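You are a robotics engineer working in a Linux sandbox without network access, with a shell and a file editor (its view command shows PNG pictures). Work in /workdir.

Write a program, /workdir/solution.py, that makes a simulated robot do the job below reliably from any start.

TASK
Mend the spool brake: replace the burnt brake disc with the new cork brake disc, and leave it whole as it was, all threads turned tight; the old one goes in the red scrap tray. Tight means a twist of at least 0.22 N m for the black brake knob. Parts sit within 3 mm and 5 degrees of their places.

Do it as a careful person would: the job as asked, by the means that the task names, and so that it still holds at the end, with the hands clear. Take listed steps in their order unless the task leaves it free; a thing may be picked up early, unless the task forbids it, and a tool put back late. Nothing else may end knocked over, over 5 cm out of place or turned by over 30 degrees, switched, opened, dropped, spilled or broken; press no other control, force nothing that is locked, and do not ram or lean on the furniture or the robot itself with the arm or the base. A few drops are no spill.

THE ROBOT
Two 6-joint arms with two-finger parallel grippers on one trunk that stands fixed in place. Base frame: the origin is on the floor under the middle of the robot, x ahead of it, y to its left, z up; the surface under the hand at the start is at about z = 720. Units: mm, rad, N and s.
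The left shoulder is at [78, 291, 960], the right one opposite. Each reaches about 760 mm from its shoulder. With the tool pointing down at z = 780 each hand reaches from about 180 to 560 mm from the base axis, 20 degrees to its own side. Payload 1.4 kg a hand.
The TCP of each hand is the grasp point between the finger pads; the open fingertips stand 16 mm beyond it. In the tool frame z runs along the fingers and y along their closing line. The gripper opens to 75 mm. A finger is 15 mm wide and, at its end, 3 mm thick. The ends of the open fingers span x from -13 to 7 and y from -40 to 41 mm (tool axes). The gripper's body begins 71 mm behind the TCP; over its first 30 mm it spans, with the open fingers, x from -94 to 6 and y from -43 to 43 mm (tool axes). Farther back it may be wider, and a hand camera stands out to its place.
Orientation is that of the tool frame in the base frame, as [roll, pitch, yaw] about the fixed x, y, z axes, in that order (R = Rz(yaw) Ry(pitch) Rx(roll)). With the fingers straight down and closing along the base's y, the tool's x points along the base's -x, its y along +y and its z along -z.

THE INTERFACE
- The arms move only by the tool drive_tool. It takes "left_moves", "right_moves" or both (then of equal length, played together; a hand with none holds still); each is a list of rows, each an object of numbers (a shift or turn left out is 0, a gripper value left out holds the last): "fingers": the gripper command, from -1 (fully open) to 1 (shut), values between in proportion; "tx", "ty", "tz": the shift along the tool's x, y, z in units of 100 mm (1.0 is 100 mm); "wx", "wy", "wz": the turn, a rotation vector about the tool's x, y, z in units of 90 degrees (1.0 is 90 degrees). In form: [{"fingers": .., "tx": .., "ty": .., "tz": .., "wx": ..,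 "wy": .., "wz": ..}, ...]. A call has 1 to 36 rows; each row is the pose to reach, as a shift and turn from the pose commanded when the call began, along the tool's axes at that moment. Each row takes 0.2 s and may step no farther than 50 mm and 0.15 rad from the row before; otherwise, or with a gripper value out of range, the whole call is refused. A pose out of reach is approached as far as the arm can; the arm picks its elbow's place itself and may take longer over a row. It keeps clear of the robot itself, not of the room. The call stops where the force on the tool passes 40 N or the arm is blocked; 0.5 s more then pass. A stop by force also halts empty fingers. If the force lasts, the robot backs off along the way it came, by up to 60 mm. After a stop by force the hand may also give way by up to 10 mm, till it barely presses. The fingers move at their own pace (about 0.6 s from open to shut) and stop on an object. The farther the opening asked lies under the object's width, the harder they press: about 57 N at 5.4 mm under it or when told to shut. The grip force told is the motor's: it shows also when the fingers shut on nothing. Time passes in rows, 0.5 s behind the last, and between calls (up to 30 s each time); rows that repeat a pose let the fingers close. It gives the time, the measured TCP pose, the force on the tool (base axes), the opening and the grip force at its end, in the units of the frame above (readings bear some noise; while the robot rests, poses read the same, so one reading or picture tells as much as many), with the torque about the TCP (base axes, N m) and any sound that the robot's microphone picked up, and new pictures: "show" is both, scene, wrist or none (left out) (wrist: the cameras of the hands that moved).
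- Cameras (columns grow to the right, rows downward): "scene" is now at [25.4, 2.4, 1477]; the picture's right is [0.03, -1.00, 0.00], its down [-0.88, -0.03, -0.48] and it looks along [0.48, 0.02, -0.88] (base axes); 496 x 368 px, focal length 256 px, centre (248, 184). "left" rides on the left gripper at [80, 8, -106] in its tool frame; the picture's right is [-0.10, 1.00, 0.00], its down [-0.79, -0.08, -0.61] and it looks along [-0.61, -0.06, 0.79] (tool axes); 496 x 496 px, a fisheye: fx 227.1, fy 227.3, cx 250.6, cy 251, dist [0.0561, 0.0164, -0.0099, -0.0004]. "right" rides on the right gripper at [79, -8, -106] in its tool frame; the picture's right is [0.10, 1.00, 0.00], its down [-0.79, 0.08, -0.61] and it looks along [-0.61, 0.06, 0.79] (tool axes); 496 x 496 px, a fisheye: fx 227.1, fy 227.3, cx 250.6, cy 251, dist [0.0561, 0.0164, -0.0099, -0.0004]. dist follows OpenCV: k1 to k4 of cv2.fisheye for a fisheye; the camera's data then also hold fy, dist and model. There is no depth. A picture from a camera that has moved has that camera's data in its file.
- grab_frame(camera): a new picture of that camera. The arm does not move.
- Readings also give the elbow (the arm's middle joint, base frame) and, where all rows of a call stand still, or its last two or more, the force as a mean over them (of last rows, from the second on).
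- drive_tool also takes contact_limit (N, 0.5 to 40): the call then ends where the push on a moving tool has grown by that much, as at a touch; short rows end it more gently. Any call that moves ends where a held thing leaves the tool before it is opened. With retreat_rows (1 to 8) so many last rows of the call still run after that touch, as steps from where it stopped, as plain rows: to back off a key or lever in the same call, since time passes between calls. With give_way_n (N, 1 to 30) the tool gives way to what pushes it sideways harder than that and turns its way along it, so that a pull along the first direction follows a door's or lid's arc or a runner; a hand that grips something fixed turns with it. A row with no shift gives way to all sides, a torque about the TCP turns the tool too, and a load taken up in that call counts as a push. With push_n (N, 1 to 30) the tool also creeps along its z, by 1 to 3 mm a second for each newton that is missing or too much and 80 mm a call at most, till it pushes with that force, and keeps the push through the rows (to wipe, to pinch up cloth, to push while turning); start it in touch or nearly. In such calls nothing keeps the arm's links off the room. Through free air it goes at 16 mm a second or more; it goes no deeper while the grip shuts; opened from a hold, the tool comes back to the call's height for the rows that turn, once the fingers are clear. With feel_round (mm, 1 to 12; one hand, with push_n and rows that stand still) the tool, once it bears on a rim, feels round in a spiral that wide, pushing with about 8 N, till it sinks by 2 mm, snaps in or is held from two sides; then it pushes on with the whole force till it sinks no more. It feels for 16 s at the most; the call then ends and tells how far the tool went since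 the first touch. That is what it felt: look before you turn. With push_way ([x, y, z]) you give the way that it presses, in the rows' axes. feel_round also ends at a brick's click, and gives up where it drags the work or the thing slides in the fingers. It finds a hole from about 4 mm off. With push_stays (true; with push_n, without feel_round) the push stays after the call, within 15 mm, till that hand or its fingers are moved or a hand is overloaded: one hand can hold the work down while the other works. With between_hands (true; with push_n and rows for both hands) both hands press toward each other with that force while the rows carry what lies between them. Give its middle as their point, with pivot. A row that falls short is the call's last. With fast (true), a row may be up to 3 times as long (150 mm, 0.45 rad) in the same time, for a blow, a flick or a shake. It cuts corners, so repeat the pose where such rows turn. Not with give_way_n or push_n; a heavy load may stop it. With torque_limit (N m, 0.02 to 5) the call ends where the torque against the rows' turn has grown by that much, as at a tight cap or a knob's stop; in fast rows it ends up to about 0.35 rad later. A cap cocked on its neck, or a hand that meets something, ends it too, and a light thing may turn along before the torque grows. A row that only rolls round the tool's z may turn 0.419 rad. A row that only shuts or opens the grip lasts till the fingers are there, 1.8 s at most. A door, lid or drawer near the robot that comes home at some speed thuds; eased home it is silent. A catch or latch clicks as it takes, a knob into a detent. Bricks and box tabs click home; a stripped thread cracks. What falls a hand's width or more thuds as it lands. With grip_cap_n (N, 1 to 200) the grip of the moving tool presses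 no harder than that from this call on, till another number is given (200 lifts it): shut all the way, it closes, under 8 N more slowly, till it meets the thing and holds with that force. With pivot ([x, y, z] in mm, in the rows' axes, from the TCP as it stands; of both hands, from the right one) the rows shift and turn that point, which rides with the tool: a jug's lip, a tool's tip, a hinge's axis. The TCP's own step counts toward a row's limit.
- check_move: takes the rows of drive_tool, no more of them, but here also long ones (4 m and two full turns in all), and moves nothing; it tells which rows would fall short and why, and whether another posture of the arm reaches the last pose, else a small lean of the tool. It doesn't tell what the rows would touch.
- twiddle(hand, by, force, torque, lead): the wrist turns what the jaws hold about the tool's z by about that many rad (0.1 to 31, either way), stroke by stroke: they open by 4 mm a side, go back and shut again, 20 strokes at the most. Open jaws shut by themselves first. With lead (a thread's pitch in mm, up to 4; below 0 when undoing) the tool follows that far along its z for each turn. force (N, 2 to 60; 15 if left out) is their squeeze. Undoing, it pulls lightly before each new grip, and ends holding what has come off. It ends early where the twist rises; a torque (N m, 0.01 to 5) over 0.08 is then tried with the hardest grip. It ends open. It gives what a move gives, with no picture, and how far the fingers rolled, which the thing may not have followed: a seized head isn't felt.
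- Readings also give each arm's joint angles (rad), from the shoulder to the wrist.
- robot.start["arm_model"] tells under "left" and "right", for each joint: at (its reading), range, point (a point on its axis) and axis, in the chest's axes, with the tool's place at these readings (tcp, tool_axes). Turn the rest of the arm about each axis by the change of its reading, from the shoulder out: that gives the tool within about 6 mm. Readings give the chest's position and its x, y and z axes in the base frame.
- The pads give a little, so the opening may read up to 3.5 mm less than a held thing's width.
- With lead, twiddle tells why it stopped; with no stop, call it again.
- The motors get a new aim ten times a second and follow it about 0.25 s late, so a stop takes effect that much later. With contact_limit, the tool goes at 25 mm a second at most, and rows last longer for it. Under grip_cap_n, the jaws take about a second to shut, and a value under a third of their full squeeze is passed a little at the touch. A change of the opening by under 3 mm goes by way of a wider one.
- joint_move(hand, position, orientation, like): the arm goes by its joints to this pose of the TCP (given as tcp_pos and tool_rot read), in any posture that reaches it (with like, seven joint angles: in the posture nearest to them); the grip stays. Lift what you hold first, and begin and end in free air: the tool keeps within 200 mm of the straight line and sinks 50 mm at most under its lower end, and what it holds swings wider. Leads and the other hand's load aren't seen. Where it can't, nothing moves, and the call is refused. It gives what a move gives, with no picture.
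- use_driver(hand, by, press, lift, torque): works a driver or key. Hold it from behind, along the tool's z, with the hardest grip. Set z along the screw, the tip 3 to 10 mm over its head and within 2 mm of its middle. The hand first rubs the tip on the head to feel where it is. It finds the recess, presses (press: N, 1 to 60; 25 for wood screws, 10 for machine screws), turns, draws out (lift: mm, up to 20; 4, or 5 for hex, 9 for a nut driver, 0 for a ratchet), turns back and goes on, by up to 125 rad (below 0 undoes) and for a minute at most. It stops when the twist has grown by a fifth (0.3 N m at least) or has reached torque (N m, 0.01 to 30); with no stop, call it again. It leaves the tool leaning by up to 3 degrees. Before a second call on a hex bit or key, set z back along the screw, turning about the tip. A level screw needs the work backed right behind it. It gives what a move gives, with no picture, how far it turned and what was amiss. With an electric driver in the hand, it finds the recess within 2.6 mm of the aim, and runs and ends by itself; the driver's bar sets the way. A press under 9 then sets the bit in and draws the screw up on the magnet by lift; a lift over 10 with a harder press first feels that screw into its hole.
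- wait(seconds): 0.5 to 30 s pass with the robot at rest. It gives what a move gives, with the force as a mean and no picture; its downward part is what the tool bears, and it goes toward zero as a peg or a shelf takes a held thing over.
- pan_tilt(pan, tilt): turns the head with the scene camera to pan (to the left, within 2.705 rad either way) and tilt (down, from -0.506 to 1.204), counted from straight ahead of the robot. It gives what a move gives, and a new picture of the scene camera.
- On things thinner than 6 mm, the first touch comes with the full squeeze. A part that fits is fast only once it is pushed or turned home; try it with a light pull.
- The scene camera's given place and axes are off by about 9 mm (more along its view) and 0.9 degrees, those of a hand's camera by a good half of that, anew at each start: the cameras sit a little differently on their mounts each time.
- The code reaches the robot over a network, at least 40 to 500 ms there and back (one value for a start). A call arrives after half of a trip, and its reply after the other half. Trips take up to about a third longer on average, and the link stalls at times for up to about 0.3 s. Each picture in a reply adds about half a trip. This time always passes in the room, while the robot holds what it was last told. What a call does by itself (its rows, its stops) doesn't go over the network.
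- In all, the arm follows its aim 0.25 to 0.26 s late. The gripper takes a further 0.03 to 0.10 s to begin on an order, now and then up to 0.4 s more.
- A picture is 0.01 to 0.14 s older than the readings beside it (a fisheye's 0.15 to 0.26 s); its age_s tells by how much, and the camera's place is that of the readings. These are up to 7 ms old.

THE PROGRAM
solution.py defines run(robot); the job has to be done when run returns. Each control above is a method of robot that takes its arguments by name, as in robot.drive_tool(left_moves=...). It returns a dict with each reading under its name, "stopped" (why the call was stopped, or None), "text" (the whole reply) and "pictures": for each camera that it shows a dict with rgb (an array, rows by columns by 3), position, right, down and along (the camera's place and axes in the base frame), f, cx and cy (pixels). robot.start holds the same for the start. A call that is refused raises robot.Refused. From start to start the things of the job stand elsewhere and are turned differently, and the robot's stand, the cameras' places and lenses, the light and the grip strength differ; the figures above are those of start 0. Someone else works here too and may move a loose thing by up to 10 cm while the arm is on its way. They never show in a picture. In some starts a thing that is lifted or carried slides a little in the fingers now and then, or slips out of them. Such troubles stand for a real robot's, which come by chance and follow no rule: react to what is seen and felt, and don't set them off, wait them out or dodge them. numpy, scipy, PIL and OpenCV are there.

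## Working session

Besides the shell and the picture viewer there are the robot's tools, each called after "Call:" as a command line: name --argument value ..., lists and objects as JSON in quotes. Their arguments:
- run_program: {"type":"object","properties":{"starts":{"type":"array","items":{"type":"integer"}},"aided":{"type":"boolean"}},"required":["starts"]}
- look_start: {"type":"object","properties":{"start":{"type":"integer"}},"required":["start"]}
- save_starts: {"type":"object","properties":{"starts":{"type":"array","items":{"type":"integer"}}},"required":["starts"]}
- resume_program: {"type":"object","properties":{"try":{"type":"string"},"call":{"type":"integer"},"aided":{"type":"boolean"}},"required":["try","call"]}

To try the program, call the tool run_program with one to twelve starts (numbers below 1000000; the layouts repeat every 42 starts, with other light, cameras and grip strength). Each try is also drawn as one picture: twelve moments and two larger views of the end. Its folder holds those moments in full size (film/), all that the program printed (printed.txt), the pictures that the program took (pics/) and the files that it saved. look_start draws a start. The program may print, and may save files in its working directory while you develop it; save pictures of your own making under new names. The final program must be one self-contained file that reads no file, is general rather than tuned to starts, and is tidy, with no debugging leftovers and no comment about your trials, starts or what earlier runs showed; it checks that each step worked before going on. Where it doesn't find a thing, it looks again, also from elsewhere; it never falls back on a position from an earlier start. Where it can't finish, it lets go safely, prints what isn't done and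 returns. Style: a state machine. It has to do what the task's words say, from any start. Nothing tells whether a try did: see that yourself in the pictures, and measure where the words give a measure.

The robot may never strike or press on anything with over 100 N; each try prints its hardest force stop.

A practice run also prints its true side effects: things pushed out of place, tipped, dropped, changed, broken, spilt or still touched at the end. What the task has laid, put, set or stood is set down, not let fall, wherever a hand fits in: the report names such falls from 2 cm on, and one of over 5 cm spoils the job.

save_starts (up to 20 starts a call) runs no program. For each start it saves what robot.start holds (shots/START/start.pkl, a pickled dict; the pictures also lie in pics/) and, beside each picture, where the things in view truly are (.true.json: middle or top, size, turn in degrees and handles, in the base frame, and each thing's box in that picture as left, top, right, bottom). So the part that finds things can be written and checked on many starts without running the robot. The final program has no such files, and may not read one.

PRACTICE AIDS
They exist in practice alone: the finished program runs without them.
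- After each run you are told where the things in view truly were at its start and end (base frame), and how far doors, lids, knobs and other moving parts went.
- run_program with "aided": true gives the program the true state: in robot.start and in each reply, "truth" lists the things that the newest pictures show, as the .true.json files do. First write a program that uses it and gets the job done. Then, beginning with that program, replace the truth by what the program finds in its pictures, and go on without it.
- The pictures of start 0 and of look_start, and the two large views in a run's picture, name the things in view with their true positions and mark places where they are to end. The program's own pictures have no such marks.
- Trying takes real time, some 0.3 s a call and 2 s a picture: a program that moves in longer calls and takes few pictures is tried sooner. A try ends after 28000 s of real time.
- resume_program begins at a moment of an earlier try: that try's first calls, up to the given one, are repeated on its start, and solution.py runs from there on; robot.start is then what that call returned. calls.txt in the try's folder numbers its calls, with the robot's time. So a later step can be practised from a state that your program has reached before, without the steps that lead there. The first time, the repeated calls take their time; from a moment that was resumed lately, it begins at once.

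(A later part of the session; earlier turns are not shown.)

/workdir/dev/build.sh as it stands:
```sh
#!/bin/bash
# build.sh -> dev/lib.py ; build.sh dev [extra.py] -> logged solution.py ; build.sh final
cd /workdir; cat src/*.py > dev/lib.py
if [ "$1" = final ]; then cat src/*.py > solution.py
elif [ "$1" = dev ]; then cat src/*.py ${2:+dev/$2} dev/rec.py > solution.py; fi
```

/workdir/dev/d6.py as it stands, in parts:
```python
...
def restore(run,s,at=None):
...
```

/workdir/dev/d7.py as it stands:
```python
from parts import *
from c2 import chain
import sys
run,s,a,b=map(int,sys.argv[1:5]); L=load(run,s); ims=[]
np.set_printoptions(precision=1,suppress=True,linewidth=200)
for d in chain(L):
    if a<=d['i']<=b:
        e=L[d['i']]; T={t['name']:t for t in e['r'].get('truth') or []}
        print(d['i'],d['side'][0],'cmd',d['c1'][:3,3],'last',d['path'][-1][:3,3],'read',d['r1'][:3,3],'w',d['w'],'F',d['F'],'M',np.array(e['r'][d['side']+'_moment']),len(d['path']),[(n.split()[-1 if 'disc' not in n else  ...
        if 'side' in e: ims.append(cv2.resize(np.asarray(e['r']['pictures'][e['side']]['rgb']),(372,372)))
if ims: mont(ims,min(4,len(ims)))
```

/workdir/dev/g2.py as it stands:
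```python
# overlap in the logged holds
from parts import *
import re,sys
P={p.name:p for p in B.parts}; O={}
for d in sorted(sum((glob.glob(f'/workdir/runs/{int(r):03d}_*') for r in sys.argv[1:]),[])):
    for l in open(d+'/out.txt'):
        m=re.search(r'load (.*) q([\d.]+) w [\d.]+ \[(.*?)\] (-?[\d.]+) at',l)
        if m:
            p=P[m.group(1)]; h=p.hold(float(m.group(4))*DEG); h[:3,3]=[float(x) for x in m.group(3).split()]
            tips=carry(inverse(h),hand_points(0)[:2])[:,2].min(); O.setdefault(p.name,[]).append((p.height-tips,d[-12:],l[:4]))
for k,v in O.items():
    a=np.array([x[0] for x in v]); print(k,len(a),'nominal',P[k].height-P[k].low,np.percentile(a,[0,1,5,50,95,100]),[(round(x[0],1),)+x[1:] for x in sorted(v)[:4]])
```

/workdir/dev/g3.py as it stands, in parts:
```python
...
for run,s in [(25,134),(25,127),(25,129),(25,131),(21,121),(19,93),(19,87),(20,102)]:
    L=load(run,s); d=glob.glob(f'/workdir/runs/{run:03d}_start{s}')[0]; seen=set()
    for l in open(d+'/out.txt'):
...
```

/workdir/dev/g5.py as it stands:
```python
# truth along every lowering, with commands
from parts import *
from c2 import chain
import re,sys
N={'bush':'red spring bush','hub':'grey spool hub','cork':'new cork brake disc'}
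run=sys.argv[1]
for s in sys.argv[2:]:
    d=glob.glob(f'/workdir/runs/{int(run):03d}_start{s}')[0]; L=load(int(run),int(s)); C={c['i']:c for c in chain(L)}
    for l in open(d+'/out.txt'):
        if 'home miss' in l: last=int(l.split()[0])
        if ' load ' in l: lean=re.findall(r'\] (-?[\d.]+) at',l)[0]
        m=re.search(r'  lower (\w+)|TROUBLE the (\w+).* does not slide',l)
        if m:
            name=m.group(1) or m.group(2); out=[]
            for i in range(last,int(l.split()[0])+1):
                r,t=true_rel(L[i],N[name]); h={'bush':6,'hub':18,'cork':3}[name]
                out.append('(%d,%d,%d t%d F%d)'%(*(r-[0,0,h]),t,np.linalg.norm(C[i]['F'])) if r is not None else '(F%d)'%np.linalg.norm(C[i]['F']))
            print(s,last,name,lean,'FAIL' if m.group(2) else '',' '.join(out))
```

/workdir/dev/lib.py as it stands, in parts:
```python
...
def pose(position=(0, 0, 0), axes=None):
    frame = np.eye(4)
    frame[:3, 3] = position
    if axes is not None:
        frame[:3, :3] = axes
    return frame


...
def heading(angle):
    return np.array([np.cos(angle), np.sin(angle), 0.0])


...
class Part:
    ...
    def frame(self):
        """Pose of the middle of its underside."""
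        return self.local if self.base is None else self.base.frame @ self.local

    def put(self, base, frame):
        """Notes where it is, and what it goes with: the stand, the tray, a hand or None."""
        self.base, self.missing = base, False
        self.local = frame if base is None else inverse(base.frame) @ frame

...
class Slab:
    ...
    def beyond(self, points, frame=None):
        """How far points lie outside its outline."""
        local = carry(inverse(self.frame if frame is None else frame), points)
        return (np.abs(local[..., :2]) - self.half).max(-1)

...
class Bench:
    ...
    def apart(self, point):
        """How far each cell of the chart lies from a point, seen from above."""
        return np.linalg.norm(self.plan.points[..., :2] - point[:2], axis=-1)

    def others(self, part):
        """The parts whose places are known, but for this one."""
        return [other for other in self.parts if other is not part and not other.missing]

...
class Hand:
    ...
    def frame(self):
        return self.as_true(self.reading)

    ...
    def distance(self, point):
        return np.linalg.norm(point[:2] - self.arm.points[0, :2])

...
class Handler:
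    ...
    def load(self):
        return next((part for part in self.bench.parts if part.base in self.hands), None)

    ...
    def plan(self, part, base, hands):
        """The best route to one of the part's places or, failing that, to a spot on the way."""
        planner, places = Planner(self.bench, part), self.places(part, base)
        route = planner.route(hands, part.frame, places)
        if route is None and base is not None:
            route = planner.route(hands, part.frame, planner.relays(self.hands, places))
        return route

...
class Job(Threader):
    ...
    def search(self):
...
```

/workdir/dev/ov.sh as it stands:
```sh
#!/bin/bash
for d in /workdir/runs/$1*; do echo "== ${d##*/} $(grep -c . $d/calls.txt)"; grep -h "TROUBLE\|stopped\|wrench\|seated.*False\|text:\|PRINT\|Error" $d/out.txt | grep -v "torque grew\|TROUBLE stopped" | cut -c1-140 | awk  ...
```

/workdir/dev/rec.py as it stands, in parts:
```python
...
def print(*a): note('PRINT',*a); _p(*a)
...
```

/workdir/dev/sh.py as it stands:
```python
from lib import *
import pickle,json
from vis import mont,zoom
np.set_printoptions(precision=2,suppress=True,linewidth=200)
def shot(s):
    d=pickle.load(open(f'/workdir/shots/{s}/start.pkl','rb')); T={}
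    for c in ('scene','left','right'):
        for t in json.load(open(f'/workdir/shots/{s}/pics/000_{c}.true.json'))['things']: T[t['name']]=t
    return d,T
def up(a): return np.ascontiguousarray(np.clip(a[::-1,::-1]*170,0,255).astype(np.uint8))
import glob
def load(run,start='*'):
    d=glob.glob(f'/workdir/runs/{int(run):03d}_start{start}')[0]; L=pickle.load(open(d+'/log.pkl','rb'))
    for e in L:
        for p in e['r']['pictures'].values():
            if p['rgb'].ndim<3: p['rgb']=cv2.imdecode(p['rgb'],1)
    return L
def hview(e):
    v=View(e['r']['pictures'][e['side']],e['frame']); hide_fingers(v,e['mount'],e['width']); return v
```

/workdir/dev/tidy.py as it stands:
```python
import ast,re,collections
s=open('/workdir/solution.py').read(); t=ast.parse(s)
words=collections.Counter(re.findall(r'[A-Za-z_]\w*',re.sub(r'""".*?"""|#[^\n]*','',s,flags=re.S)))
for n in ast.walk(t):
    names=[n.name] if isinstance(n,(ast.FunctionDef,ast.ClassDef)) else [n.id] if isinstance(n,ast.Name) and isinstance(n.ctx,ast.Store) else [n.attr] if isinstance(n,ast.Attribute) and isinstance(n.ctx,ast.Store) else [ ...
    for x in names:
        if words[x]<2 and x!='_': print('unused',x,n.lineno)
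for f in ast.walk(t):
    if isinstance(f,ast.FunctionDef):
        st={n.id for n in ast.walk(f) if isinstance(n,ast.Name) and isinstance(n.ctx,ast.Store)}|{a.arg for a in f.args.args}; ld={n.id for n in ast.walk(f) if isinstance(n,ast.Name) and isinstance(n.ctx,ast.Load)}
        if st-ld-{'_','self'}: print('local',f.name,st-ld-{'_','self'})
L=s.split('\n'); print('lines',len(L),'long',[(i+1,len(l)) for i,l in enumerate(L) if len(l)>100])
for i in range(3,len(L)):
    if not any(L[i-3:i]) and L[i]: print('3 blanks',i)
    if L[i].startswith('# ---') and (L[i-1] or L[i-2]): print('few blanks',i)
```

Call:
run_program --starts '[144,145,146,147,148,149,150,151,152,153,154,155]' --aided true

```text
start 144: the program ran to its end; ended at 747 s after 233 calls; force stops 0; side effects: none; picture: runs/027_start144/film.png
truly, at the start (base frame, mm): orange spindle stand middle [489.0, 27.0, 761.0], turned -62.0 degrees; new cork brake disc middle [360.0, 278.0, 745.0], turned -89.0 degrees; grey spool hub middle [489.0, 27.0, 762.0], turned -62.0 degrees; black brake knob middle [489.0, 27.0, 804.0], turned -62.0 degrees; brake scrap top [363.0, -167.0, 724.0], turned -89.0 degrees; peg board middle [386.0, 236.0, 735.0], turned -89.0 degrees; red scrap tray middle [363.0, -167.0, 735.0], turned -89.0 degrees; folded blue t-shirt middle [427.0, 518.0, 749.0], turned -89.0 degrees; folded blue t-shirt middle [432.0, 522.0, 729.0], turned -91.0 degrees; blue work t-shirt middle [432.0, -442.0, 768.0]; grey laundry tray middle [410.0, -450.0, 750.0], turned 180.0 degrees; spool brake leaflet middle [735.0, 44.0, 853.0], turned -98.0 degrees
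truly, at the end (base frame, mm): orange spindle stand middle [487.0, 27.0, 761.0], turned -62.0 degrees; grey spool hub middle [488.0, 27.0, 762.0], turned -57.0 degrees; red spring bush middle [487.0, 28.0, 786.0], turned -62.0 degrees; black brake knob middle [487.0, 27.0, 804.0], turned -4.0 degrees; burnt brake disc middle [374.0, -167.0, 727.0], turned -77.0 degrees; brake scrap top [364.0, -167.0, 724.0], turned -89.0 degrees; blue work t-shirt middle [432.0, -442.0, 768.0]; folded blue t-shirt middle [427.0, 518.0, 749.0], turned -89.0 degrees; grey laundry tray middle [410.0, -450.0, 750.0], turned 180.0 degrees; folded blue t-shirt middle [432.0, 522.0, 729.0], turned -91.0 degrees; peg board middle [386.0, 236.0, 735.0], turned -89.0 degrees; red scrap tray middle [364.0, -167.0, 735.0], turned -89.0 degrees

start 145: the program ran to its end; ended at 845 s after 252 calls; force stops 0; side effects: none; picture: runs/027_start145/film.png
truly, at the start (base frame, mm): orange spindle stand middle [368.0, -62.0, 761.0], turned -77.0 degrees; new cork brake disc middle [287.0, 184.0, 745.0], turned -90.0 degrees; grey spool hub middle [368.0, -62.0, 762.0], turned -77.0 degrees; red spring bush middle [368.0, -62.0, 786.0], turned -77.0 degrees; black brake knob middle [368.0, -62.0, 804.0], turned -77.0 degrees; brake scrap top [357.0, -262.0, 724.0], turned -117.0 degrees; red scrap tray middle [357.0, -262.0, 735.0], turned -117.0 degrees; peg board middle [312.0, 141.0, 735.0], turned -90.0 degrees; spool brake leaflet middle [620.0, -217.0, 853.0], turned -98.0 degrees; blue work t-shirt middle [332.0, -542.0, 768.0]; grey laundry tray middle [310.0, -550.0, 750.0], turned 180.0 degrees; folded blue t-shirt middle [327.0, 418.0, 749.0], turned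 -89.0 degrees; folded blue t-shirt middle [332.0, 422.0, 729.0], turned -91.0 degrees
truly, at the end (base frame, mm): orange spindle stand middle [369.0, -63.0, 761.0], turned -77.0 degrees; grey spool hub middle [369.0, -62.0, 762.0], turned -69.0 degrees; red spring bush middle [368.0, -62.0, 786.0], turned -85.0 degrees; black brake knob middle [369.0, -63.0, 804.0], turned -63.0 degrees; burnt brake disc middle [356.0, -258.0, 727.0], turned -96.0 degrees; brake scrap top [355.0, -255.0, 724.0], turned -117.0 degrees; blue work t-shirt middle [332.0, -542.0, 768.0]; folded blue t-shirt middle [327.0, 418.0, 749.0], turned -89.0 degrees; grey laundry tray middle [310.0, -550.0, 750.0], turned 180.0 degrees; folded blue t-shirt middle [332.0, 422.0, 729.0], turned -91.0 degrees; red scrap tray middle [355.0, -255.0, 735.0], turned -117.0 degrees; red towel middle [598.0, -582.0, 735.0]; peg board middle [312.0, 141.0, 735.0], turned -90.0 degrees

start 146: the program ran to its end; ended at 705 s after 235 calls; force stops 0; side effects: none; picture: runs/027_start146/film.png
truly, at the start (base frame, mm): orange spindle stand middle [359.0, -96.0, 761.0], turned -51.0 degrees; new cork brake disc middle [321.0, 174.0, 745.0], turned -86.0 degrees; grey spool hub middle [359.0, -96.0, 762.0], turned -51.0 degrees; red spring bush middle [359.0, -96.0, 786.0], turned -51.0 degrees; black brake knob middle [359.0, -96.0, 804.0], turned -51.0 degrees; brake scrap top [322.0, -329.0, 724.0], turned -79.0 degrees; red scrap tray middle [322.0, -329.0, 735.0], turned -79.0 degrees; peg board middle [348.0, 133.0, 735.0], turned -86.0 degrees; blue work t-shirt middle [332.0, -542.0, 768.0]; spool brake leaflet middle [639.0, -189.0, 853.0], turned -81.0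 degrees; grey laundry tray middle [310.0, -550.0, 750.0], turned 180.0 degrees
truly, at the end (base frame, mm): orange spindle stand middle [358.0, -96.0, 761.0], turned -51.0 degrees; new cork brake disc middle [359.0, -96.0, 741.0], turned -127.0 degrees; grey spool hub middle [358.0, -96.0, 762.0], turned -51.0 degrees; red spring bush middle [359.0, -96.0, 786.0], turned -65.0 degrees; black brake knob middle [358.0, -96.0, 804.0], turned -2.0 degrees; burnt brake disc middle [324.0, -327.0, 727.0], turned -89.0 degrees; brake scrap top [322.0, -329.0, 724.0], turned -79.0 degrees; blue work t-shirt middle [332.0, -542.0, 768.0]; folded blue t-shirt middle [327.0, 418.0, 749.0], turned -89.0 degrees; grey laundry tray middle [310.0, -550.0, 750.0], turned 180.0 degrees; folded blue t-shirt middle [332.0, 422.0, 729.0], turned -91.0 degrees; red scrap tray middle [322.0, -329.0, 735.0], turned -79.0 degrees; red towel middle [598.0, -582.0, 735.0]

start 147: the program ran to its end; ended at 782 s after 234 calls; force stops 0; side effects: none; picture: runs/027_start147/film.png
truly, at the start (base frame, mm): orange spindle stand middle [322.0, 6.0, 761.0], turned -59.0 degrees; new cork brake disc middle [364.0, 259.0, 745.0], turned -95.0 degrees; grey spool hub middle [322.0, 6.0, 762.0], turned -59.0 degrees; red spring bush middle [322.0, 6.0, 786.0], turned -59.0 degrees; black brake knob middle [322.0, 6.0, 804.0], turned -59.0 degrees; brake scrap top [433.0, -219.0, 724.0], turned -83.0 degrees; peg board middle [385.0, 214.0, 735.0], turned -95.0 degrees; red scrap tray middle [433.0, -219.0, 735.0], turned -83.0 degrees; blue work t-shirt middle [382.0, -442.0, 768.0]; spool brake leaflet middle [679.0, -83.0, 853.0], turned -101.0 degrees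; grey laundry tray middle [360.0, -450.0, 750.0], turned 180.0 degrees; folded blue t-shirt middle [377.0, 518.0, 749.0], turned -89.0 degrees
truly, at the end (base frame, mm): orange spindle stand middle [322.0, 7.0, 761.0], turned -59.0 degrees; grey spool hub middle [322.0, 6.0, 762.0], turned -57.0 degrees; red spring bush middle [322.0, 7.0, 786.0], turned -62.0 degrees; black brake knob middle [322.0, 7.0, 804.0], turned 0.0 degrees; burnt brake disc middle [437.0, -225.0, 727.0], turned -97.0 degrees; brake scrap top [436.0, -228.0, 724.0], turned -82.0 degrees; blue work t-shirt middle [382.0, -442.0, 768.0]; folded blue t-shirt middle [377.0, 518.0, 749.0], turned -89.0 degrees; grey laundry tray middle [360.0, -450.0, 750.0], turned 180.0 degrees; folded blue t-shirt middle [382.0, 522.0, 729.0], turned -91.0 degrees; peg board middle [385.0, 214.0, 735.0], turned -95.0 degrees; red scrap tray middle [436.0, -228.0, 735.0], turned -82.0 degrees

start 148: the program ran to its end; ended at 823 s after 240 calls; force stops 0; side effects: none; picture: runs/027_start148/film.png
truly, at the start (base frame, mm): orange spindle stand middle [457.0, -32.0, 761.0], turned -128.0 degrees; new cork brake disc middle [424.0, 224.0, 745.0], turned -89.0 degrees; grey spool hub middle [457.0, -32.0, 762.0], turned -128.0 degrees; red spring bush middle [457.0, -32.0, 786.0], turned -128.0 degrees; black brake knob middle [457.0, -32.0, 804.0], turned -128.0 degrees; brake scrap top [444.0, -251.0, 724.0], turned -91.0 degrees; peg board middle [449.0, 182.0, 735.0], turned -89.0 degrees; red scrap tray middle [444.0, -251.0, 735.0], turned -91.0 degrees; spool brake leaflet middle [733.0, 3.0, 853.0], turned -99.0 degrees; blue work t-shirt middle [482.0,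 -492.0, 768.0]
truly, at the end (base frame, mm): orange spindle stand middle [457.0, -32.0, 761.0], turned -127.0 degrees; new cork brake disc middle [457.0, -32.0, 741.0], turned -115.0 degrees; grey spool hub middle [457.0, -33.0, 762.0], turned -128.0 degrees; red spring bush middle [457.0, -33.0, 786.0], turned -129.0 degrees; black brake knob middle [457.0, -32.0, 804.0], turned -82.0 degrees; burnt brake disc middle [445.0, -253.0, 727.0], turned -155.0 degrees; brake scrap top [444.0, -248.0, 724.0], turned -91.0 degrees; blue work t-shirt middle [482.0, -492.0, 768.0]; grey laundry tray middle [460.0, -500.0, 750.0], turned 180.0 degrees; folded blue t-shirt middle [477.0, 468.0, 749.0], turned -89.0 degrees; folded blue t-shirt middle [482.0, 472.0, 729.0], turned -91.0 degrees; red scrap tray middle [444.0, -248.0, 735.0], turned -91.0 degrees

start 149: the program ran to its end; ended at 675 s after 226 calls; force stops 0; side effects: none; picture: runs/027_start149/film.png
truly, at the start (base frame, mm): orange spindle stand middle [355.0, -154.0, 761.0], turned -81.0 degrees; new cork brake disc middle [311.0, 141.0, 745.0], turned -89.0 degrees; grey spool hub middle [355.0, -154.0, 762.0], turned -81.0 degrees; red spring bush middle [355.0, -154.0, 786.0], turned -81.0 degrees; black brake knob middle [355.0, -154.0, 804.0], turned -81.0 degrees; brake scrap top [308.0, -337.0, 724.0], turned -97.0 degrees; red scrap tray middle [308.0, -337.0, 735.0], turned -97.0 degrees; peg board middle [337.0, 98.0, 735.0], turned -89.0 degrees; blue work t-shirt middle [333.0, -592.0, 768.0]; grey laundry tray middle [310.0, -600.0, 750.0], turned 180.0 degrees; spool brake leaflet middle [642.0, -112.0, 853.0], turned -81.0 degrees; folded blue t-shirt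 middle [326.0, 368.0, 749.0], turned -89.0 degrees; folded blue t-shirt middle [332.0, 372.0, 729.0], turned -91.0 degrees
truly, at the end (base frame, mm): orange spindle stand middle [355.0, -154.0, 761.0], turned -81.0 degrees; new cork brake disc middle [355.0, -154.0, 741.0], turned -123.0 degrees; grey spool hub middle [354.0, -154.0, 762.0], turned -80.0 degrees; red spring bush middle [355.0, -154.0, 786.0], turned -80.0 degrees; black brake knob middle [355.0, -154.0, 804.0], turned -20.0 degrees; burnt brake disc middle [311.0, -334.0, 727.0], turned -119.0 degrees; brake scrap top [308.0, -330.0, 724.0], turned -97.0 degrees; blue work t-shirt middle [333.0, -592.0, 768.0]; grey laundry tray middle [310.0, -600.0, 750.0], turned 180.0 degrees; folded blue t-shirt middle [326.0, 368.0, 749.0], turned -89.0 degrees; folded blue t-shirt middle [332.0, 372.0, 729.0], turned -91.0 degrees; red scrap tray middle [308.0, -330.0, 735.0], turned -97.0 degrees; red towel middle [599.0, -632.0, 735.0]

start 150: the program ran to its end; ended at 770 s after 240 calls; force stops 0; side effects: none; picture: runs/027_start150/film.png
truly, at the start (base frame, mm): orange spindle stand middle [431.0, -5.0, 761.0], turned -109.0 degrees; new cork brake disc middle [432.0, 251.0, 745.0], turned -83.0 degrees; grey spool hub middle [431.0, -5.0, 762.0], turned -109.0 degrees; red spring bush middle [431.0, -5.0, 786.0], turned -109.0 degrees; black brake knob middle [431.0, -5.0, 804.0], turned -109.0 degrees; brake scrap top [448.0, -200.0, 724.0], turned -114.0 degrees; red scrap tray middle [448.0, -200.0, 735.0], turned -114.0 degrees; peg board middle [462.0, 211.0, 735.0], turned -83.0 degrees; blue work t-shirt middle [482.0, -442.0, 768.0]; grey laundry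 tray middle [460.0, -450.0, 750.0], turned 180.0 degrees
truly, at the end (base frame, mm): orange spindle stand middle [431.0, -5.0, 761.0], turned -109.0 degrees; grey spool hub middle [431.0, -5.0, 762.0], turned -108.0 degrees; red spring bush middle [431.0, -5.0, 786.0], turned -94.0 degrees; black brake knob middle [431.0, -5.0, 804.0], turned -65.0 degrees; burnt brake disc middle [447.0, -194.0, 727.0], turned -120.0 degrees; brake scrap top [446.0, -192.0, 724.0], turned -114.0 degrees; blue work t-shirt middle [482.0, -442.0, 768.0]; folded blue t-shirt middle [477.0, 518.0, 749.0], turned -89.0 degrees; grey laundry tray middle [460.0, -450.0, 750.0], turned 180.0 degrees; folded blue t-shirt middle [482.0, 522.0, 729.0], turned -91.0 degrees; peg board middle [461.0, 211.0, 735.0], turned -83.0 degrees

start 151: the program ran to its end; ended at 745 s after 239 calls; force stops 0; side effects: none; picture: runs/027_start151/film.png
truly, at the start (base frame, mm): orange spindle stand middle [327.0, -76.0, 761.0], turned -83.0 degrees; new cork brake disc middle [322.0, 171.0, 745.0], turned -95.0 degrees; grey spool hub middle [327.0, -76.0, 762.0], turned -83.0 degrees; red spring bush middle [327.0, -76.0, 786.0], turned -83.0 degrees; black brake knob middle [327.0, -76.0, 804.0], turned -83.0 degrees; brake scrap top [288.0, -307.0, 724.0], turned -89.0 degrees; red scrap tray middle [288.0, -307.0, 735.0], turned -89.0 degrees; peg board middle [343.0, 126.0, 735.0], turned -95.0 degrees; blue work t-shirt middle [382.0, -542.0, 768.0]; spool brake leaflet middle [698.0, -98.0, 853.0], turned -104.0 degrees; grey laundry tray middle [360.0, -550.0, 750.0], turned 180.0 degrees; folded blue t-shirt middle [377.0, 418.0, 749.0], turned -89.0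 degrees
truly, at the end (base frame, mm): orange spindle stand middle [327.0, -76.0, 761.0], turned -82.0 degrees; grey spool hub middle [327.0, -77.0, 762.0], turned -82.0 degrees; red spring bush middle [327.0, -77.0, 786.0], turned -82.0 degrees; black brake knob middle [327.0, -76.0, 804.0], turned -28.0 degrees; burnt brake disc middle [289.0, -316.0, 727.0], turned -130.0 degrees; brake scrap top [288.0, -315.0, 724.0], turned -89.0 degrees; blue work t-shirt middle [382.0, -542.0, 768.0]; grey laundry tray middle [360.0, -550.0, 750.0], turned 180.0 degrees; folded blue t-shirt middle [377.0, 418.0, 749.0], turned -89.0 degrees; folded blue t-shirt middle [382.0, 422.0, 729.0], turned -91.0 degrees; red scrap tray middle [288.0, -315.0, 735.0], turned -89.0 degrees

start 152: the program ran to its end; ended at 714 s after 235 calls; force stops 0; side effects: none; picture: runs/027_start152/film.png
truly, at the start (base frame, mm): orange spindle stand middle [354.0, -7.0, 761.0], turned -87.0 degrees; new cork brake disc middle [374.0, 260.0, 745.0], turned -95.0 degrees; grey spool hub middle [354.0, -7.0, 762.0], turned -87.0 degrees; red spring bush middle [354.0, -7.0, 786.0], turned -87.0 degrees; black brake knob middle [354.0, -7.0, 804.0], turned -87.0 degrees; brake scrap top [351.0, -199.0, 724.0], turned -113.0 degrees; red scrap tray middle [351.0, -199.0, 735.0], turned -113.0 degrees; peg board middle [395.0, 215.0, 735.0], turned -95.0 degrees; blue work t-shirt middle [382.0, -442.0, 768.0]; grey laundry tray middle [360.0, -450.0, 750.0], turned 180.0 degrees; spool brake leaflet middle [689.0, 83.0, 853.0], turned -84.0 degrees
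truly, at the end (base frame, mm): orange spindle stand middle [353.0, -7.0, 761.0], turned -86.0 degrees; grey spool hub middle [354.0, -7.0, 762.0], turned -87.0 degrees; red spring bush middle [353.0, -7.0, 786.0], turned -102.0 degrees; black brake knob middle [353.0, -7.0, 804.0], turned -13.0 degrees; burnt brake disc middle [359.0, -195.0, 727.0], turned -102.0 degrees; brake scrap top [350.0, -192.0, 724.0], turned -114.0 degrees; blue work t-shirt middle [382.0, -442.0, 768.0]; folded blue t-shirt middle [377.0, 518.0, 749.0], turned -89.0 degrees; grey laundry tray middle [360.0, -450.0, 750.0], turned 180.0 degrees; folded blue t-shirt middle [382.0, 522.0, 729.0], turned -91.0 degrees; peg board middle [395.0, 215.0, 735.0], turned -95.0 degrees; red scrap tray middle [350.0, -192.0, 735.0], turned -114.0 degrees

start 153: the program ran to its end; ended at 796 s after 248 calls; force stops 0; side effects: none; picture: runs/027_start153/film.png
truly, at the start (base frame, mm): orange spindle stand middle [465.0, 0.0, 761.0], turned -72.0 degrees; new cork brake disc middle [456.0, 253.0, 745.0], turned -86.0 degrees; grey spool hub middle [465.0, 0.0, 762.0], turned -72.0 degrees; black brake knob middle [465.0, 0.0, 804.0], turned -72.0 degrees; brake scrap top [488.0, -206.0, 724.0], turned -106.0 degrees; peg board middle [484.0, 212.0, 735.0], turned -86.0 degrees; red scrap tray middle [488.0, -206.0, 735.0], turned -106.0 degrees; blue work t-shirt middle [532.0, -442.0, 768.0]; grey laundry tray middle [510.0, -450.0, 750.0], turned 180.0 degrees
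truly, at the end (base frame, mm): orange spindle stand middle [465.0, 0.0, 761.0], turned -73.0 degrees; grey spool hub middle [465.0, 0.0, 762.0], turned -73.0 degrees; red spring bush middle [464.0, 0.0, 786.0], turned -72.0 degrees; black brake knob middle [465.0, 0.0, 804.0], turned -14.0 degrees; burnt brake disc middle [486.0, -207.0, 727.0], turned -96.0 degrees; brake scrap top [488.0, -206.0, 724.0], turned -106.0 degrees; blue work t-shirt middle [532.0, -442.0, 768.0]; grey laundry tray middle [510.0, -450.0, 750.0], turned 180.0 degrees; folded blue t-shirt middle [527.0, 517.0, 749.0], turned -89.0 degrees; folded blue t-shirt middle [532.0, 522.0, 729.0], turned -91.0 degrees; peg board middle [484.0, 212.0, 735.0], turned -86.0 degrees

start 154: the program ran to its end; ended at 736 s after 237 calls; force stops 0; side effects: none; picture: runs/027_start154/film.png
truly, at the start (base frame, mm): orange spindle stand middle [491.0, -71.0, 761.0], turned -48.0 degrees; new cork brake disc middle [482.0, 220.0, 745.0], turned -92.0 degrees; grey spool hub middle [491.0, -71.0, 762.0], turned -48.0 degrees; red spring bush middle [491.0, -71.0, 786.0], turned -48.0 degrees; black brake knob middle [491.0, -71.0, 804.0], turned -48.0 degrees; brake scrap top [452.0, -258.0, 724.0], turned -91.0 degrees; red scrap tray middle [452.0, -258.0, 735.0], turned -91.0 degrees; peg board middle [505.0, 176.0, 735.0], turned -92.0 degrees; blue work t-shirt middle [482.0, -492.0, 768.0]; grey laundry tray middle [460.0, -500.0, 750.0], turned 180.0 degrees; folded blue t-shirt middle [477.0, 468.0, 749.0], turned -89.0 degrees
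truly, at the end (base frame, mm): orange spindle stand middle [491.0, -72.0, 761.0], turned -48.0 degrees; new cork brake disc middle [491.0, -72.0, 741.0], turned -121.0 degrees; grey spool hub middle [490.0, -72.0, 762.0], turned -45.0 degrees; red spring bush middle [490.0, -72.0, 786.0], turned -45.0 degrees; black brake knob middle [491.0, -72.0, 804.0], turned 4.0 degrees; burnt brake disc middle [452.0, -257.0, 727.0], turned -71.0 degrees; brake scrap top [452.0, -258.0, 724.0], turned -91.0 degrees; blue work t-shirt middle [482.0, -492.0, 768.0]; grey laundry tray middle [460.0, -500.0, 750.0], turned 180.0 degrees; folded blue t-shirt middle [477.0, 468.0, 749.0], turned -89.0 degrees; folded blue t-shirt middle [482.0, 472.0, 729.0], turned -91.0 degrees; red scrap tray middle [452.0, -258.0, 735.0], turned -91.0 degrees

start 155: the program ran to its end; ended at 711 s after 231 calls; force stops 0; side effects: none; picture: runs/027_start155/film.png
truly, at the start (base frame, mm): orange spindle stand middle [422.0, -89.0, 761.0], turned -115.0 degrees; new cork brake disc middle [313.0, 179.0, 745.0], turned -89.0 degrees; grey spool hub middle [422.0, -89.0, 762.0], turned -115.0 degrees; red spring bush middle [422.0, -89.0, 786.0], turned -115.0 degrees; black brake knob middle [422.0, -89.0, 804.0], turned -115.0 degrees; brake scrap top [410.0, -279.0, 724.0], turned -98.0 degrees; peg board middle [339.0, 137.0, 735.0], turned -89.0 degrees; red scrap tray middle [410.0, -279.0, 735.0], turned -98.0 degrees; blue work t-shirt middle [382.0, -492.0, 768.0]; grey laundry tray middle [360.0, -500.0, 750.0], turned 180.0 degrees; spool brake leaflet middle [673.0, -127.0, 853.0], turned -98.0 degrees
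truly, at the end (base frame, mm): orange spindle stand middle [421.0, -89.0, 761.0], turned -115.0 degrees; new cork brake disc middle [421.0, -89.0, 741.0], turned -119.0 degrees; grey spool hub middle [421.0, -90.0, 762.0], turned -115.0 degrees; red spring bush middle [421.0, -90.0, 786.0], turned -115.0 degrees; black brake knob middle [421.0, -89.0, 804.0], turned -54.0 degrees; burnt brake disc middle [409.0, -286.0, 727.0], turned -140.0 degrees; brake scrap top [411.0, -287.0, 724.0], turned -97.0 degrees; blue work t-shirt middle [382.0, -492.0, 768.0]; folded blue t-shirt middle [377.0, 468.0, 749.0], turned -89.0 degrees; grey laundry tray middle [360.0, -500.0, 750.0], turned 180.0 degrees; folded blue t-shirt middle [382.0, 472.0, 729.0], turned -91.0 degrees; red scrap tray middle [411.0, -287.0, 735.0], turned -97.0 degrees; peg board middle [339.0, 137.0, 735.0], turned -88.0 degrees
```

```bash
cd /workdir; dev/ov.sh 027 | grep -v wrench; grep -h wrench runs/027*/out.txt | awk '{printf "%s ",$NF}'; echo; cd dev; python3 g5.py 27 $(seq 144 155) | awk '{print $1,$3,$4,(NF-4)/3,$(NF-2),$(NF-1),$NF}' | paste - - -; python3 g2.py 27 | sed 's/np.float64//g' | cut -c1-150
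```

```text
== 027_start144 233
== 027_start145 252
172  569 TROUBLE the knob does not line up with the spindle
== 027_start146 235
== 027_start147 234
== 027_start148 240
156  531 TROUBLE the fingers do not get round the knob
== 027_start149 226
== 027_start150 240
== 027_start151 239
== 027_start152 235
== 027_start153 248
== 027_start154 237
 72  268 TROUBLE the bush is not between the fingers
== 027_start155 231
59.] 52.] 50.] 50.] 56.] 54.] 57.] 54.] 53.] 61.] 57.] 53.] 
144 cork 24.6 6 (0,0,18 t1 F1)	144 hub 18.6 6 (0,0,24 t0 F0)	144 bush 18.4 3 (1,0,60 t1 F2)
145 cork 25.5 5 (0,0,19 t1 F0)	145 hub 17.7 6 (0,0,26 t1 F1)	145 bush 25.1 3 (0,0,60 t0 F1)
146 cork 19.9 8 (0,0,19 t2 F2)	146 hub 12.2 7 (-1,0,24 t0 F2)	146 bush 11.4 3 (0,0,60 t1 F1)
147 cork 30.8 6 (0,0,20 t3 F1)	147 hub 12.2 5 (0,1,24 t1 F4)	147 bush 12.7 3 (-1,0,60 t1 F4)
148 cork 30.9 8 (1,0,18 t1 F1)	148 hub 12.3 5 (1,0,24 t0 F1)	148 bush 16.8 3 (0,0,61 t1 F1)
149 cork 18.7 5 (0,0,20 t1 F0)	149 hub 12.5 5 (0,0,24 t1 F5)	149 bush 11.4 3 (0,0,60 t0 F0)
150 cork 18.5 6 (0,1,20 t1 F1)	150 hub 29.8 5 (0,0,24 t1 F3)	150 bush 11.3 3 (0,0,60 t1 F2)
151 cork 11.8 6 (0,0,19 t2 F2)	151 hub 12.6 5 (0,0,24 t1 F4)	151 bush 11.9 3 (0,-1,60 t1 F2)
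152 cork 19.0 6 (0,0,18 t0 F0)	152 hub 11.7 7 (0,0,24 t1 F2)	152 bush 6.9 3 (0,0,60 t1 F3)
153 cork 12.6 8 (0,0,18 t1 F1)	153 hub 34.4 6 (1,0,24 t1 F0)	153 bush 30.2 3 (1,0,60 t1 F1)
154 cork 36.5 6 (0,0,18 t0 F3)	154 hub 11.9 5 (0,0,24 t1 F6)	154 bush 11.8 3 (0,-1,61 t2 F1)
155 cork 24.7 6 (0,0,18 t1 F6)	155 hub 12.1 5 (0,-1,24 t1 F2)	155 bush 19.8 3 (1,0,60 t1 F1)
knob 131 nominal 17.5 [15.56 15.99 16.63 19.17 22.48 23.53] [((15.6), '027_start150', '167 '), ((15.9), '027_start150', '168 '), ((16.3), '027_start15
bush 76 nominal 8.5 [ 6.43  6.71  7.15  9.45 10.88 11.62] [((6.4), '027_start145', '150 '), ((6.8), '027_start145', '151 '), ((6.9), '027_start145', '
hub 75 nominal 24 [23.06 23.09 23.69 25.28 26.93 28.12] [((23.1), '027_start150', '128 '), ((23.1), '027_start150', '127 '), ((23.2), '027_start150', 
burnt disc 36 nominal 9.5 [ 8.2   8.24  8.62 10.37 14.55 19.03] [((8.2), '027_start151', ' 99 '), ((8.3), '027_start151', ' 97 '), ((8.7), '027_start1
cork disc 55 nominal 9.5 [ 6.93  6.98  7.46  8.94 10.22 10.59] [((6.9), '027_start145', '116 '), ((7.0), '027_start145', '115 '), ((7.2), '027_start14
```

```bash
cd /workdir && awk '$1>=150 && $1<=163' runs/027_start148/out.txt | cut -c1-150; echo; awk '$1>=68 && $1<=80' runs/027_start154/out.txt | cut -c1-150; echo;  awk '$1>=168 && $1<=172' runs/027_start145/out.txt | cut -c1-150
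```

```text
150  514   let go bush TRUE [0, 0, 60] t0 y-129
150  514   seated bush True q0.98 TRUE [0, 0, 60] t0 y-129
150  514 STATE fit_knob
151  517    part knob q0.95 [-108.5   71.3    1.2] slant 1.8 TRUE [-104, 67, 0] t0 y-165
151  517  route knob right lean 13.0 cost 1 veer 0 to [476.6 -29.4] off [ 19.  -10.3  -1.2] [-1.2  2.3 -0.5] mount True
152  520    part knob q0.93 [-109.3   71.8    1.4] slant 1.9 TRUE [-104, 67, 0] t0 y-165
152  520   home miss [-0.9  1.9  1.6] F [ 0.1 -1.   0.5] lag [-2.1  0.7 -2.4]
153  522    part knob q0.91 [-109.3   71.7    2.5] slant 1.5 TRUE [-104, 67, 0] t0 y-165
154  525    part knob q0.88 [-109.2   71.7    2.4] slant 1.6 TRUE [-104, 67, 0] t0 y-165
155  528    part knob q0.90 [-108.4   71.     2.3] slant 1.6 TRUE [-104, 67, 0] t0 y-165
156  531    part knob q0.91 [-108.5   70.5    2.3] slant 1.8 TRUE [-104, 67, 0] t0 y-165
156  531   home miss [-1.9 -3.8 -2.7] F [-0.6  0.7 -0.2] lag [-2.8 -2.4 -5.1]
156  531 TROUBLE the fingers do not get round the knob
158  535 STATE fit_knob
159  538    part knob q0.91 [-107.6   70.5    1.1] slant 2.2 TRUE [-104, 67, 0] t0 y-165
159  538  route knob right lean 13.0 cost 1 veer 0 to [476.6 -29.4] off [ 19.  -10.3  -1.2] [-1.2  2.3 -0.5] mount True
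160  541    part knob q0.92 [-107.6   70.5    1.6] slant 1.9 TRUE [-104, 67, 0] t0 y-165
160  541   home miss [ 0.5 -0.2  0.3] F [0.3 0.8 0.8] lag [-0.8 -1.5 -3.2]
161  543    part knob q0.89 [-107.5   70.1    2.1] slant 1.6 TRUE [-104, 67, 0] t0 y-165
161  543   home miss [ 0.2 -0.2  0.6] F [ 0.  -0.1  0.4] lag [-0.7 -1.5 -3.3]
163  547    load knob q0.90 w 41.7 [ 3.7  0.2 24.3] 13.0 at [-109.7   66.6   27.2] TRUE [-107, 64, 25] t1 y-165

 68  256   let go knob TRUE [-126, -58, 0] t0 y-91
 68  256    part knob q0.91 [-123.8  -58.7   -0.8] slant 1.4 TRUE [-126, -58, 0] t0 y-91
 68  256 STATE park_bush
 69  261   seated bush True q0.95 TRUE [0, 0, 60] t0 y-48
 69  261  route bush right lean 13.0 cost 9 veer 0 to [306. -56.] off [-23.7  -1.6   1.4] [-2.5  1.7  0.7] mount True
 70  265   home miss [ 1.   0.2 -1.2] F [0.5 0.1 0.7] lag [-2.2 -1.4 -3.1]
 71  267   home miss [-0.3  0.2 -0.6] F [0.  0.6 0.7] lag [-1.9 -1.7 -3.7]
 72  268 TROUBLE the bush is not between the fingers
 74  271 STATE park_bush
 75  275   seated bush True q1.00 TRUE [0, 0, 60] t0 y-45
 75  275  route bush right lean 13.0 cost 9 veer 0 to [306. -56.] off [-23.5  -2.7   1.4] [-2.4  1.8  0.4] mount True
 76  278   home miss [-0.9  0.3  1.4] F [-0.2  0.3  0.2] lag [-3.3 -1.5 -4.3]
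 77  280   home miss [-0.6  1.3  0.8] F [ 1.3 -0.1  1. ] lag [-3.3 -1.3 -3.4]
 79  284    load bush q1.00 w 30.1 [ 3.3  0.2 21.4] 12.8 at [-2.9 -3.5 96.1] TRUE [-4, -2, 95] t1 y-44
 80  288    load bush q1.00 w 30.1 [ 3.5  0.2 20.9] 13.3 at [-171.7 -112.1   46.6] TRUE [-173, -110, 47] t1 y-47

169  560    load knob q0.71 w 42.2 [ 4.2  0.5 22.1] 13.7 at [-2.9 -1.2 87.5] TRUE [1, -2, 86] t1 y-116
170  563    load knob q0.80 w 42.2 [ 3.   0.4 23.4] 12.9 at [ 1.9  2.6 87.8] TRUE [1, 1, 87] t2 y-116
171  566    load knob q0.73 w 42.2 [ 3.6  0.3 22.8] 13.3 at [ 0.3 -1.3 84. ] TRUE [-1, -1, 83] t2 y-116
172  569    load knob q0.73 w 42.2 [ 3.   0.3 23.4] 12.9 at [ 0.2  1.9 85.1] TRUE [-1, 2, 84] t0 y-116
172  569   home miss [ 0.1 -3.  -0.3] F [-0.5  0.8  0. ] lag [-1.9 -2.2 -2.4]
172  569 TROUBLE the knob does not line up with the spindle
```

```bash
cd /workdir/dev && python3 d7.py 27 154 71 74 bush | cut -c1-230; python3 - <<'E'
from parts import *
L=load(27,154); print(L[72]['kw'], L[72]['r']['clock']-L[71]['r']['clock'], L[72]['r']['right_grip_force']); print(L[78]['kw'], L[78]['r']['clock']-L[77]['r']['clock'])
E
```

```text
71 r cmd [489.3 -66.2 798.8] last [489.3 -66.2 798.8] read [491.2 -64.5 802.5] w 74.6 F [0.  0.6 0.7] M [ 0.  0. -0.] 5 [('bush', [491.0, -72.0, 786.0], 0)]
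72 r cmd [489.3 -66.2 798.8] last [489.3 -66.2 798.8] read [490.2 -65.3 799.8] w 47.0 F [ 0.1 -0.5  1. ] M [-0. -0. -0.] 1 [('bush', [491.0, -72.0, 786.0], 0)]
73 r cmd [489.3 -66.2 798.8] last [489.3 -66.2 798.8] read [490.1 -65.  799.8] w 75.1 F [-0.1  0.7  0.2] M [-0. -0. -0.] 1 [('bush', [491.0, -72.0, 786.0], 0)]
74 r cmd [489.3 -66.2 858.8] last [489.3 -66.2 858.8] read [490.1 -65.4 854.5] w 75.1 F [2.6 0.8 0.3] M [-0.  0.  0.] 7 [('bush', [491.0, -72.0, 786.0], 0)]
{'right_moves': [{'tx': 0.0, 'ty': 0.0, 'tz': 0.0, 'wx': 4.6637397545858914e-18, 'wy': -2.4837610810963212e-17, 'wz': -2.06974672714591e-17, 'fingers': 0.43999999999999995}]} 1.2999999999999545 56.3
{'right_moves': [{'tx': 0.0, 'ty': 0.0, 'tz': 0.0, 'wx': 6.178516318640165e-18, 'wy': 8.167096469795839e-18, 'wz': -1.1963000171492583e-17, 'fingers': 0.43999999999999995}]} 1.5
```

```bash
cd /workdir && grep -H "is not where it was\|not in sight\|is taken\|not to be found\|does not show on the stand\|not on its seat" runs/0{19,20,21,22,24,25,26,27}*/out.txt | grep TROUBLE | cut -c1-120 | head -20; cd dev; cat > g6.py <<'E'
# jumps of things while no hand holds anything
import pickle,glob,sys,numpy as np
for d in sorted(sum((glob.glob(f'/workdir/runs/{int(r):03d}_*') for r in sys.argv[1:]),[])):
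    try: L=pickle.load(open(d+'/log.pkl','rb'))
    except Exception as e: print(d,'no log'); continue
    last={}
    for i,e in enumerate(L):
        r=e['r']
        for t in r.get('truth') or []:
            if 'centre' not in t: continue
            c=np.array(t['centre']); n=t['name']
            if n in last and 't-shirt' not in n:
                j,p=last[n]
                if np.linalg.norm((c-p)[:2])>20 and all(min(x['r']['left_width'],x['r']['right_width'])>60 for x in L[j:i+1]): print(d[-12:],n,j,i,p,c)
            last[n]=(i,c)
E
python3 g6.py 19 20 21 22 24 25 26 27 | head -20
```

```text
runs/021_start121/out.txt:121  437 TROUBLE the stand is not in sight
runs/021_start121/out.txt:134  475 TROUBLE the stand is not in sight
runs/021_start121/out.txt:145  508 TROUBLE the stand is not in sight
runs/021_start121/out.txt:159  551 TROUBLE the stand is not in sight
runs/021_start121/out.txt:188  630 TROUBLE the stand is not in sight
runs/021_start121/out.txt:202  669 TROUBLE the stand is not in sight
runs/021_start121/out.txt:231  746 TROUBLE the stand is not in sight
runs/021_start121/out.txt:239  767 TROUBLE the stand is not in sight
runs/021_start123/out.txt:117  421 TROUBLE the stand is not in sight
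runs/021_start123/out.txt:129  454 TROUBLE the stand is not in sight
runs/021_start123/out.txt:156  525 TROUBLE the stand is not in sight
runs/021_start123/out.txt:167  556 TROUBLE the stand is not in sight
runs/021_start123/out.txt:179  591 TROUBLE the stand is not in sight
runs/021_start123/out.txt:189  615 TROUBLE the stand is not in sight
runs/021_start123/out.txt:198  637 TROUBLE the stand is not in sight
runs/021_start123/out.txt:209  669 TROUBLE the stand is not in sight
runs/021_start123/out.txt:219  697 TROUBLE the stand is not in sight
/019_start95 grey spool hub 120 121 [333.  39. 738.] [356.  99. 738.]
020_start103 red spring bush 136 137 [ 253. -132.  726.] [248. -80. 726.]
020_start109 grey spool hub 118 119 [474. -53. 738.] [524.  -5. 738.]
025_start126 grey spool hub 126 127 [302. -91. 738.] [238. -62. 738.]
025_start130 grey spool hub 119 120 [ 321. -106.  738.] [ 245. -143.  738.]
026_start143 grey spool hub 128 129 [ 360. -103.  738.] [ 355. -182.  738.]
027_start144 grey spool hub 117 118 [347. -14. 738.] [291.  16. 738.]
027_start145 black brake knob 157 158 [ 466. -166.  732.] [ 435. -163.  732.]
```

```bash
cd /workdir/dev; cat > g7.py <<'E'
from d6 import *
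import re
rng=np.random.default_rng(0); n=bad=0
for run,s in [(25,x) for x in range(126,138)]+[(26,x) for x in range(138,144)]+[(27,x) for x in range(144,156)]:
    if s%2!=int(sys.argv[1]): continue
    d=glob.glob(f'/workdir/runs/{run:03d}_start{s}')[0]; at={}
    for l in open(d+'/out.txt'):
        m=re.search(r'STATE fit_(hub|bush|knob)',l)
        if m: at.setdefault(m.group(1),int(l.split()[0]))
    for name,i in at.items():
        J,L=restore(run,s,i); Bn=J.bench; p=getattr(Bn,name); home=p.frame.copy(); k=0
        for _ in range(60):
            pt=home[:3,3]+rng.uniform(30,100)*heading(rng.uniform(0,6.283))
            if any(sl.beyond(pt)<p.radius+3 for sl in Bn.slabs) or any(np.linalg.norm(pt[:2]-o.frame[:2,3])<p.radius+o.radius+3 for o in Bn.others(p)): continue
            if not Bn.bare[Bn.apart(pt)<25].any(): continue
            p.put(None,pose(pt)); r=J.plan(p,Bn.stand,J.hands); n+=1; k+=1
            if r is None: bad+=1; print(s,name,home[:2,3].round(),'->',pt[:2].round(),[int(h.distance(pt)) for h in J.hands],'clutter',int(Bn.apart(pt)[Bn.clutter].min()),flush=True)
            if k==3: break
print(n,bad)
E
(timeout 560 python3 g7.py 0 > /tmp/a0 & timeout 560 python3 g7.py 1 > /tmp/a1; wait); cat /tmp/a0 /tmp/a1
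```

```text
152 bush [ 258. -103.] -> [ 193. -131.] [450, 215] clutter 207
129 1
153 hub [598.  74.] -> [639.  58.] [627, 680] clutter 96
153 hub [598.  74.] -> [635.  76.] [616, 686] clutter 99
153 hub [598.  74.] -> [650.  71.] [632, 697] clutter 83
135 3
```

```bash
cd /workdir && dev/build.sh final && python3 dev/tidy.py; awk 'length>100' solution.py; grep -n "truth\|pickle\|open(" solution.py; diff dev/solution_023.py solution.py | head -150; cp solution.py dev/solution_028.py; rm -rf dev/src_028; cp -r src dev/src_028; ls
```

```text
lines 1800 long []
388c388
< SPINDLE_TOP, THREAD_LENGTH = 81.0, 10.0
---
> SPINDLE_TOP, THREAD_LENGTH, SHOULDER = 81.0, 10.0, 68.0
511a512,516
>     def is_well_held(self):
>         """Whether enough of it is still between the fingertips of the hand that holds it."""
>         tips = carry(inverse(self.local), hand_points(0)[:2])[:, 2].min()
>         return self.height - tips > 0.3 * (self.height - self.low)
> 
877a883,888
>     @property
>     def lag(self):
>         """The shift and turn by which it falls short of its aim."""
>         return ((self.aim[:3, 3] - self.frame[:3, 3]).clip(-14, 14),
>                 turn_vector(self.aim[:3, :3] @ self.frame[:3, :3].T).clip(-0.1, 0.1))
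> 
930,934c941,944
<     def steer(self, target):
<         """The aim that makes up for the soft arm's present lag."""
<         lag = self.aim[:3, 3] - self.frame[:3, 3]
<         sag = turn_vector(self.aim[:3, :3] @ self.frame[:3, :3].T)
<         return pose(target[:3, 3] + lag.clip(-14, 14), turn(sag.clip(-0.1, 0.1)) @ target[:3, :3])
---
>     def steer(self, target, lag=None):
>         """The aim that makes up for the soft arm's lag, by default its present one."""
>         shift, sag = self.lag if lag is None else lag
>         return pose(target[:3, 3] + shift, turn(sag) @ target[:3, :3])
1089a1100
>         self.loose = False      # the held part has slid too far to be fitted as it is
1219,1224c1230,1237
<         frame, quality = fit_part(view, part, part.frame, HELD)
<         if quality < 0.8:
<             slid, better = fit_part(view, part, part.frame, SLID, (24, 16, 10, 6, 3, 3))
<             if better > quality + 0.1:
<                 frame, quality = slid, better
<         if quality > 0.65:
---
>         (frame, quality), enough = fit_part(view, part, part.frame, HELD), 0.65
>         for drop in np.arange(0, part.height - part.low + 4, 10):
>             if quality < (enough if drop else 0.8):
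>                 guess = raised(part.frame, -drop)
>                 slid, better = fit_part(view, part, guess, SLID, (24, 16, 10, 6, 3, 3))
>                 if better > max(quality + 0.1, 0.55):
>                     frame, quality, enough = slid, better, 0.55
>         if quality > enough:
1230,1231c1243,1246
<         if not self.sight_load(view):
<             raise Trouble(f"the {self.load.name} does not show in the hand")
---
>         """Sees the held part and the stand, and checks that the hold will do for fitting it."""
>         if not (self.sight_load(view) and self.load.is_well_held()):
>             self.loose = True
>             raise Trouble(f"the {self.load.name} does not sit well in the fingers")
1338a1354
>         self.loose = False
1352c1368
<         if give is None and base is not None:
---
>         if base is not None and (give is None or base is self.bench.stand and self.loose):
1415,1416c1431,1434
<         """Slides the held part down the spindle, step by step, and wiggles it where it sticks."""
<         hand, sticking = self.hand, 0
---
>         """Slides the held part down the spindle, step by step.
> 
>         At the shoulder under the thread and wherever it sticks, it is wiggled with a light push."""
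>         hand, sticking, lag = self.hand, 0, self.hand.lag
1418,1419c1436,1437
<             left = part.frame[2, 3] - TABLE - part.seat
<             if left < (6 if sticking else 2.5):
---
>             height = part.frame[2, 3] - TABLE
>             if height - part.seat < (6 if sticking > 1 else 2.5):
1423,1424c1441,1445
<             goal = hand.steer(self.on_spindle(part, yaw, part.seat + max(left - 20, -1)))
<             wiggle = [swung(shifted(goal, min(3 + 3 * sticking, 12) * heading(angle)),
---
>             effort = sticking + (-4 < height - SHOULDER <= 10)
>             floor = SHOULDER + 4 if height - SHOULDER > 10 else part.seat - 4
>             depth = max(height - (8 + 3 * effort if effort else 20), floor - 2 * sticking)
>             goal = hand.steer(self.on_spindle(part, yaw, depth), lag)
>             wiggle = [swung(shifted(goal, min(2 + 2.5 * effort, 12) * heading(angle)),
1426,1427c1447
<                       for angle in np.arange(6 if sticking else 0) * 60 * DEG]
<             before = part.frame[2, 3]
---
>                       for angle in np.arange(6 if effort else 0) * 60 * DEG]
1429,1430c1449,1453
<             self.check_grip(part)
<             part.hide(view)
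---
>             if sticking:
>                 self.sight_load(view)
>             else:
>                 self.check_grip(part)
>                 part.hide(view)
1432c1455,1458
<             sticking = sticking + 1 if before - part.frame[2, 3] < 0.3 * min(left, 20) else 0
---
>             progress = (height + TABLE - part.frame[2, 3]) / (height - depth)
>             sticking = sticking + 1 if progress < 0.45 else 0
>             if progress > 0.8:
>                 lag = hand.lag
dev
pics
runs
shots
solution.py
src
start0
```

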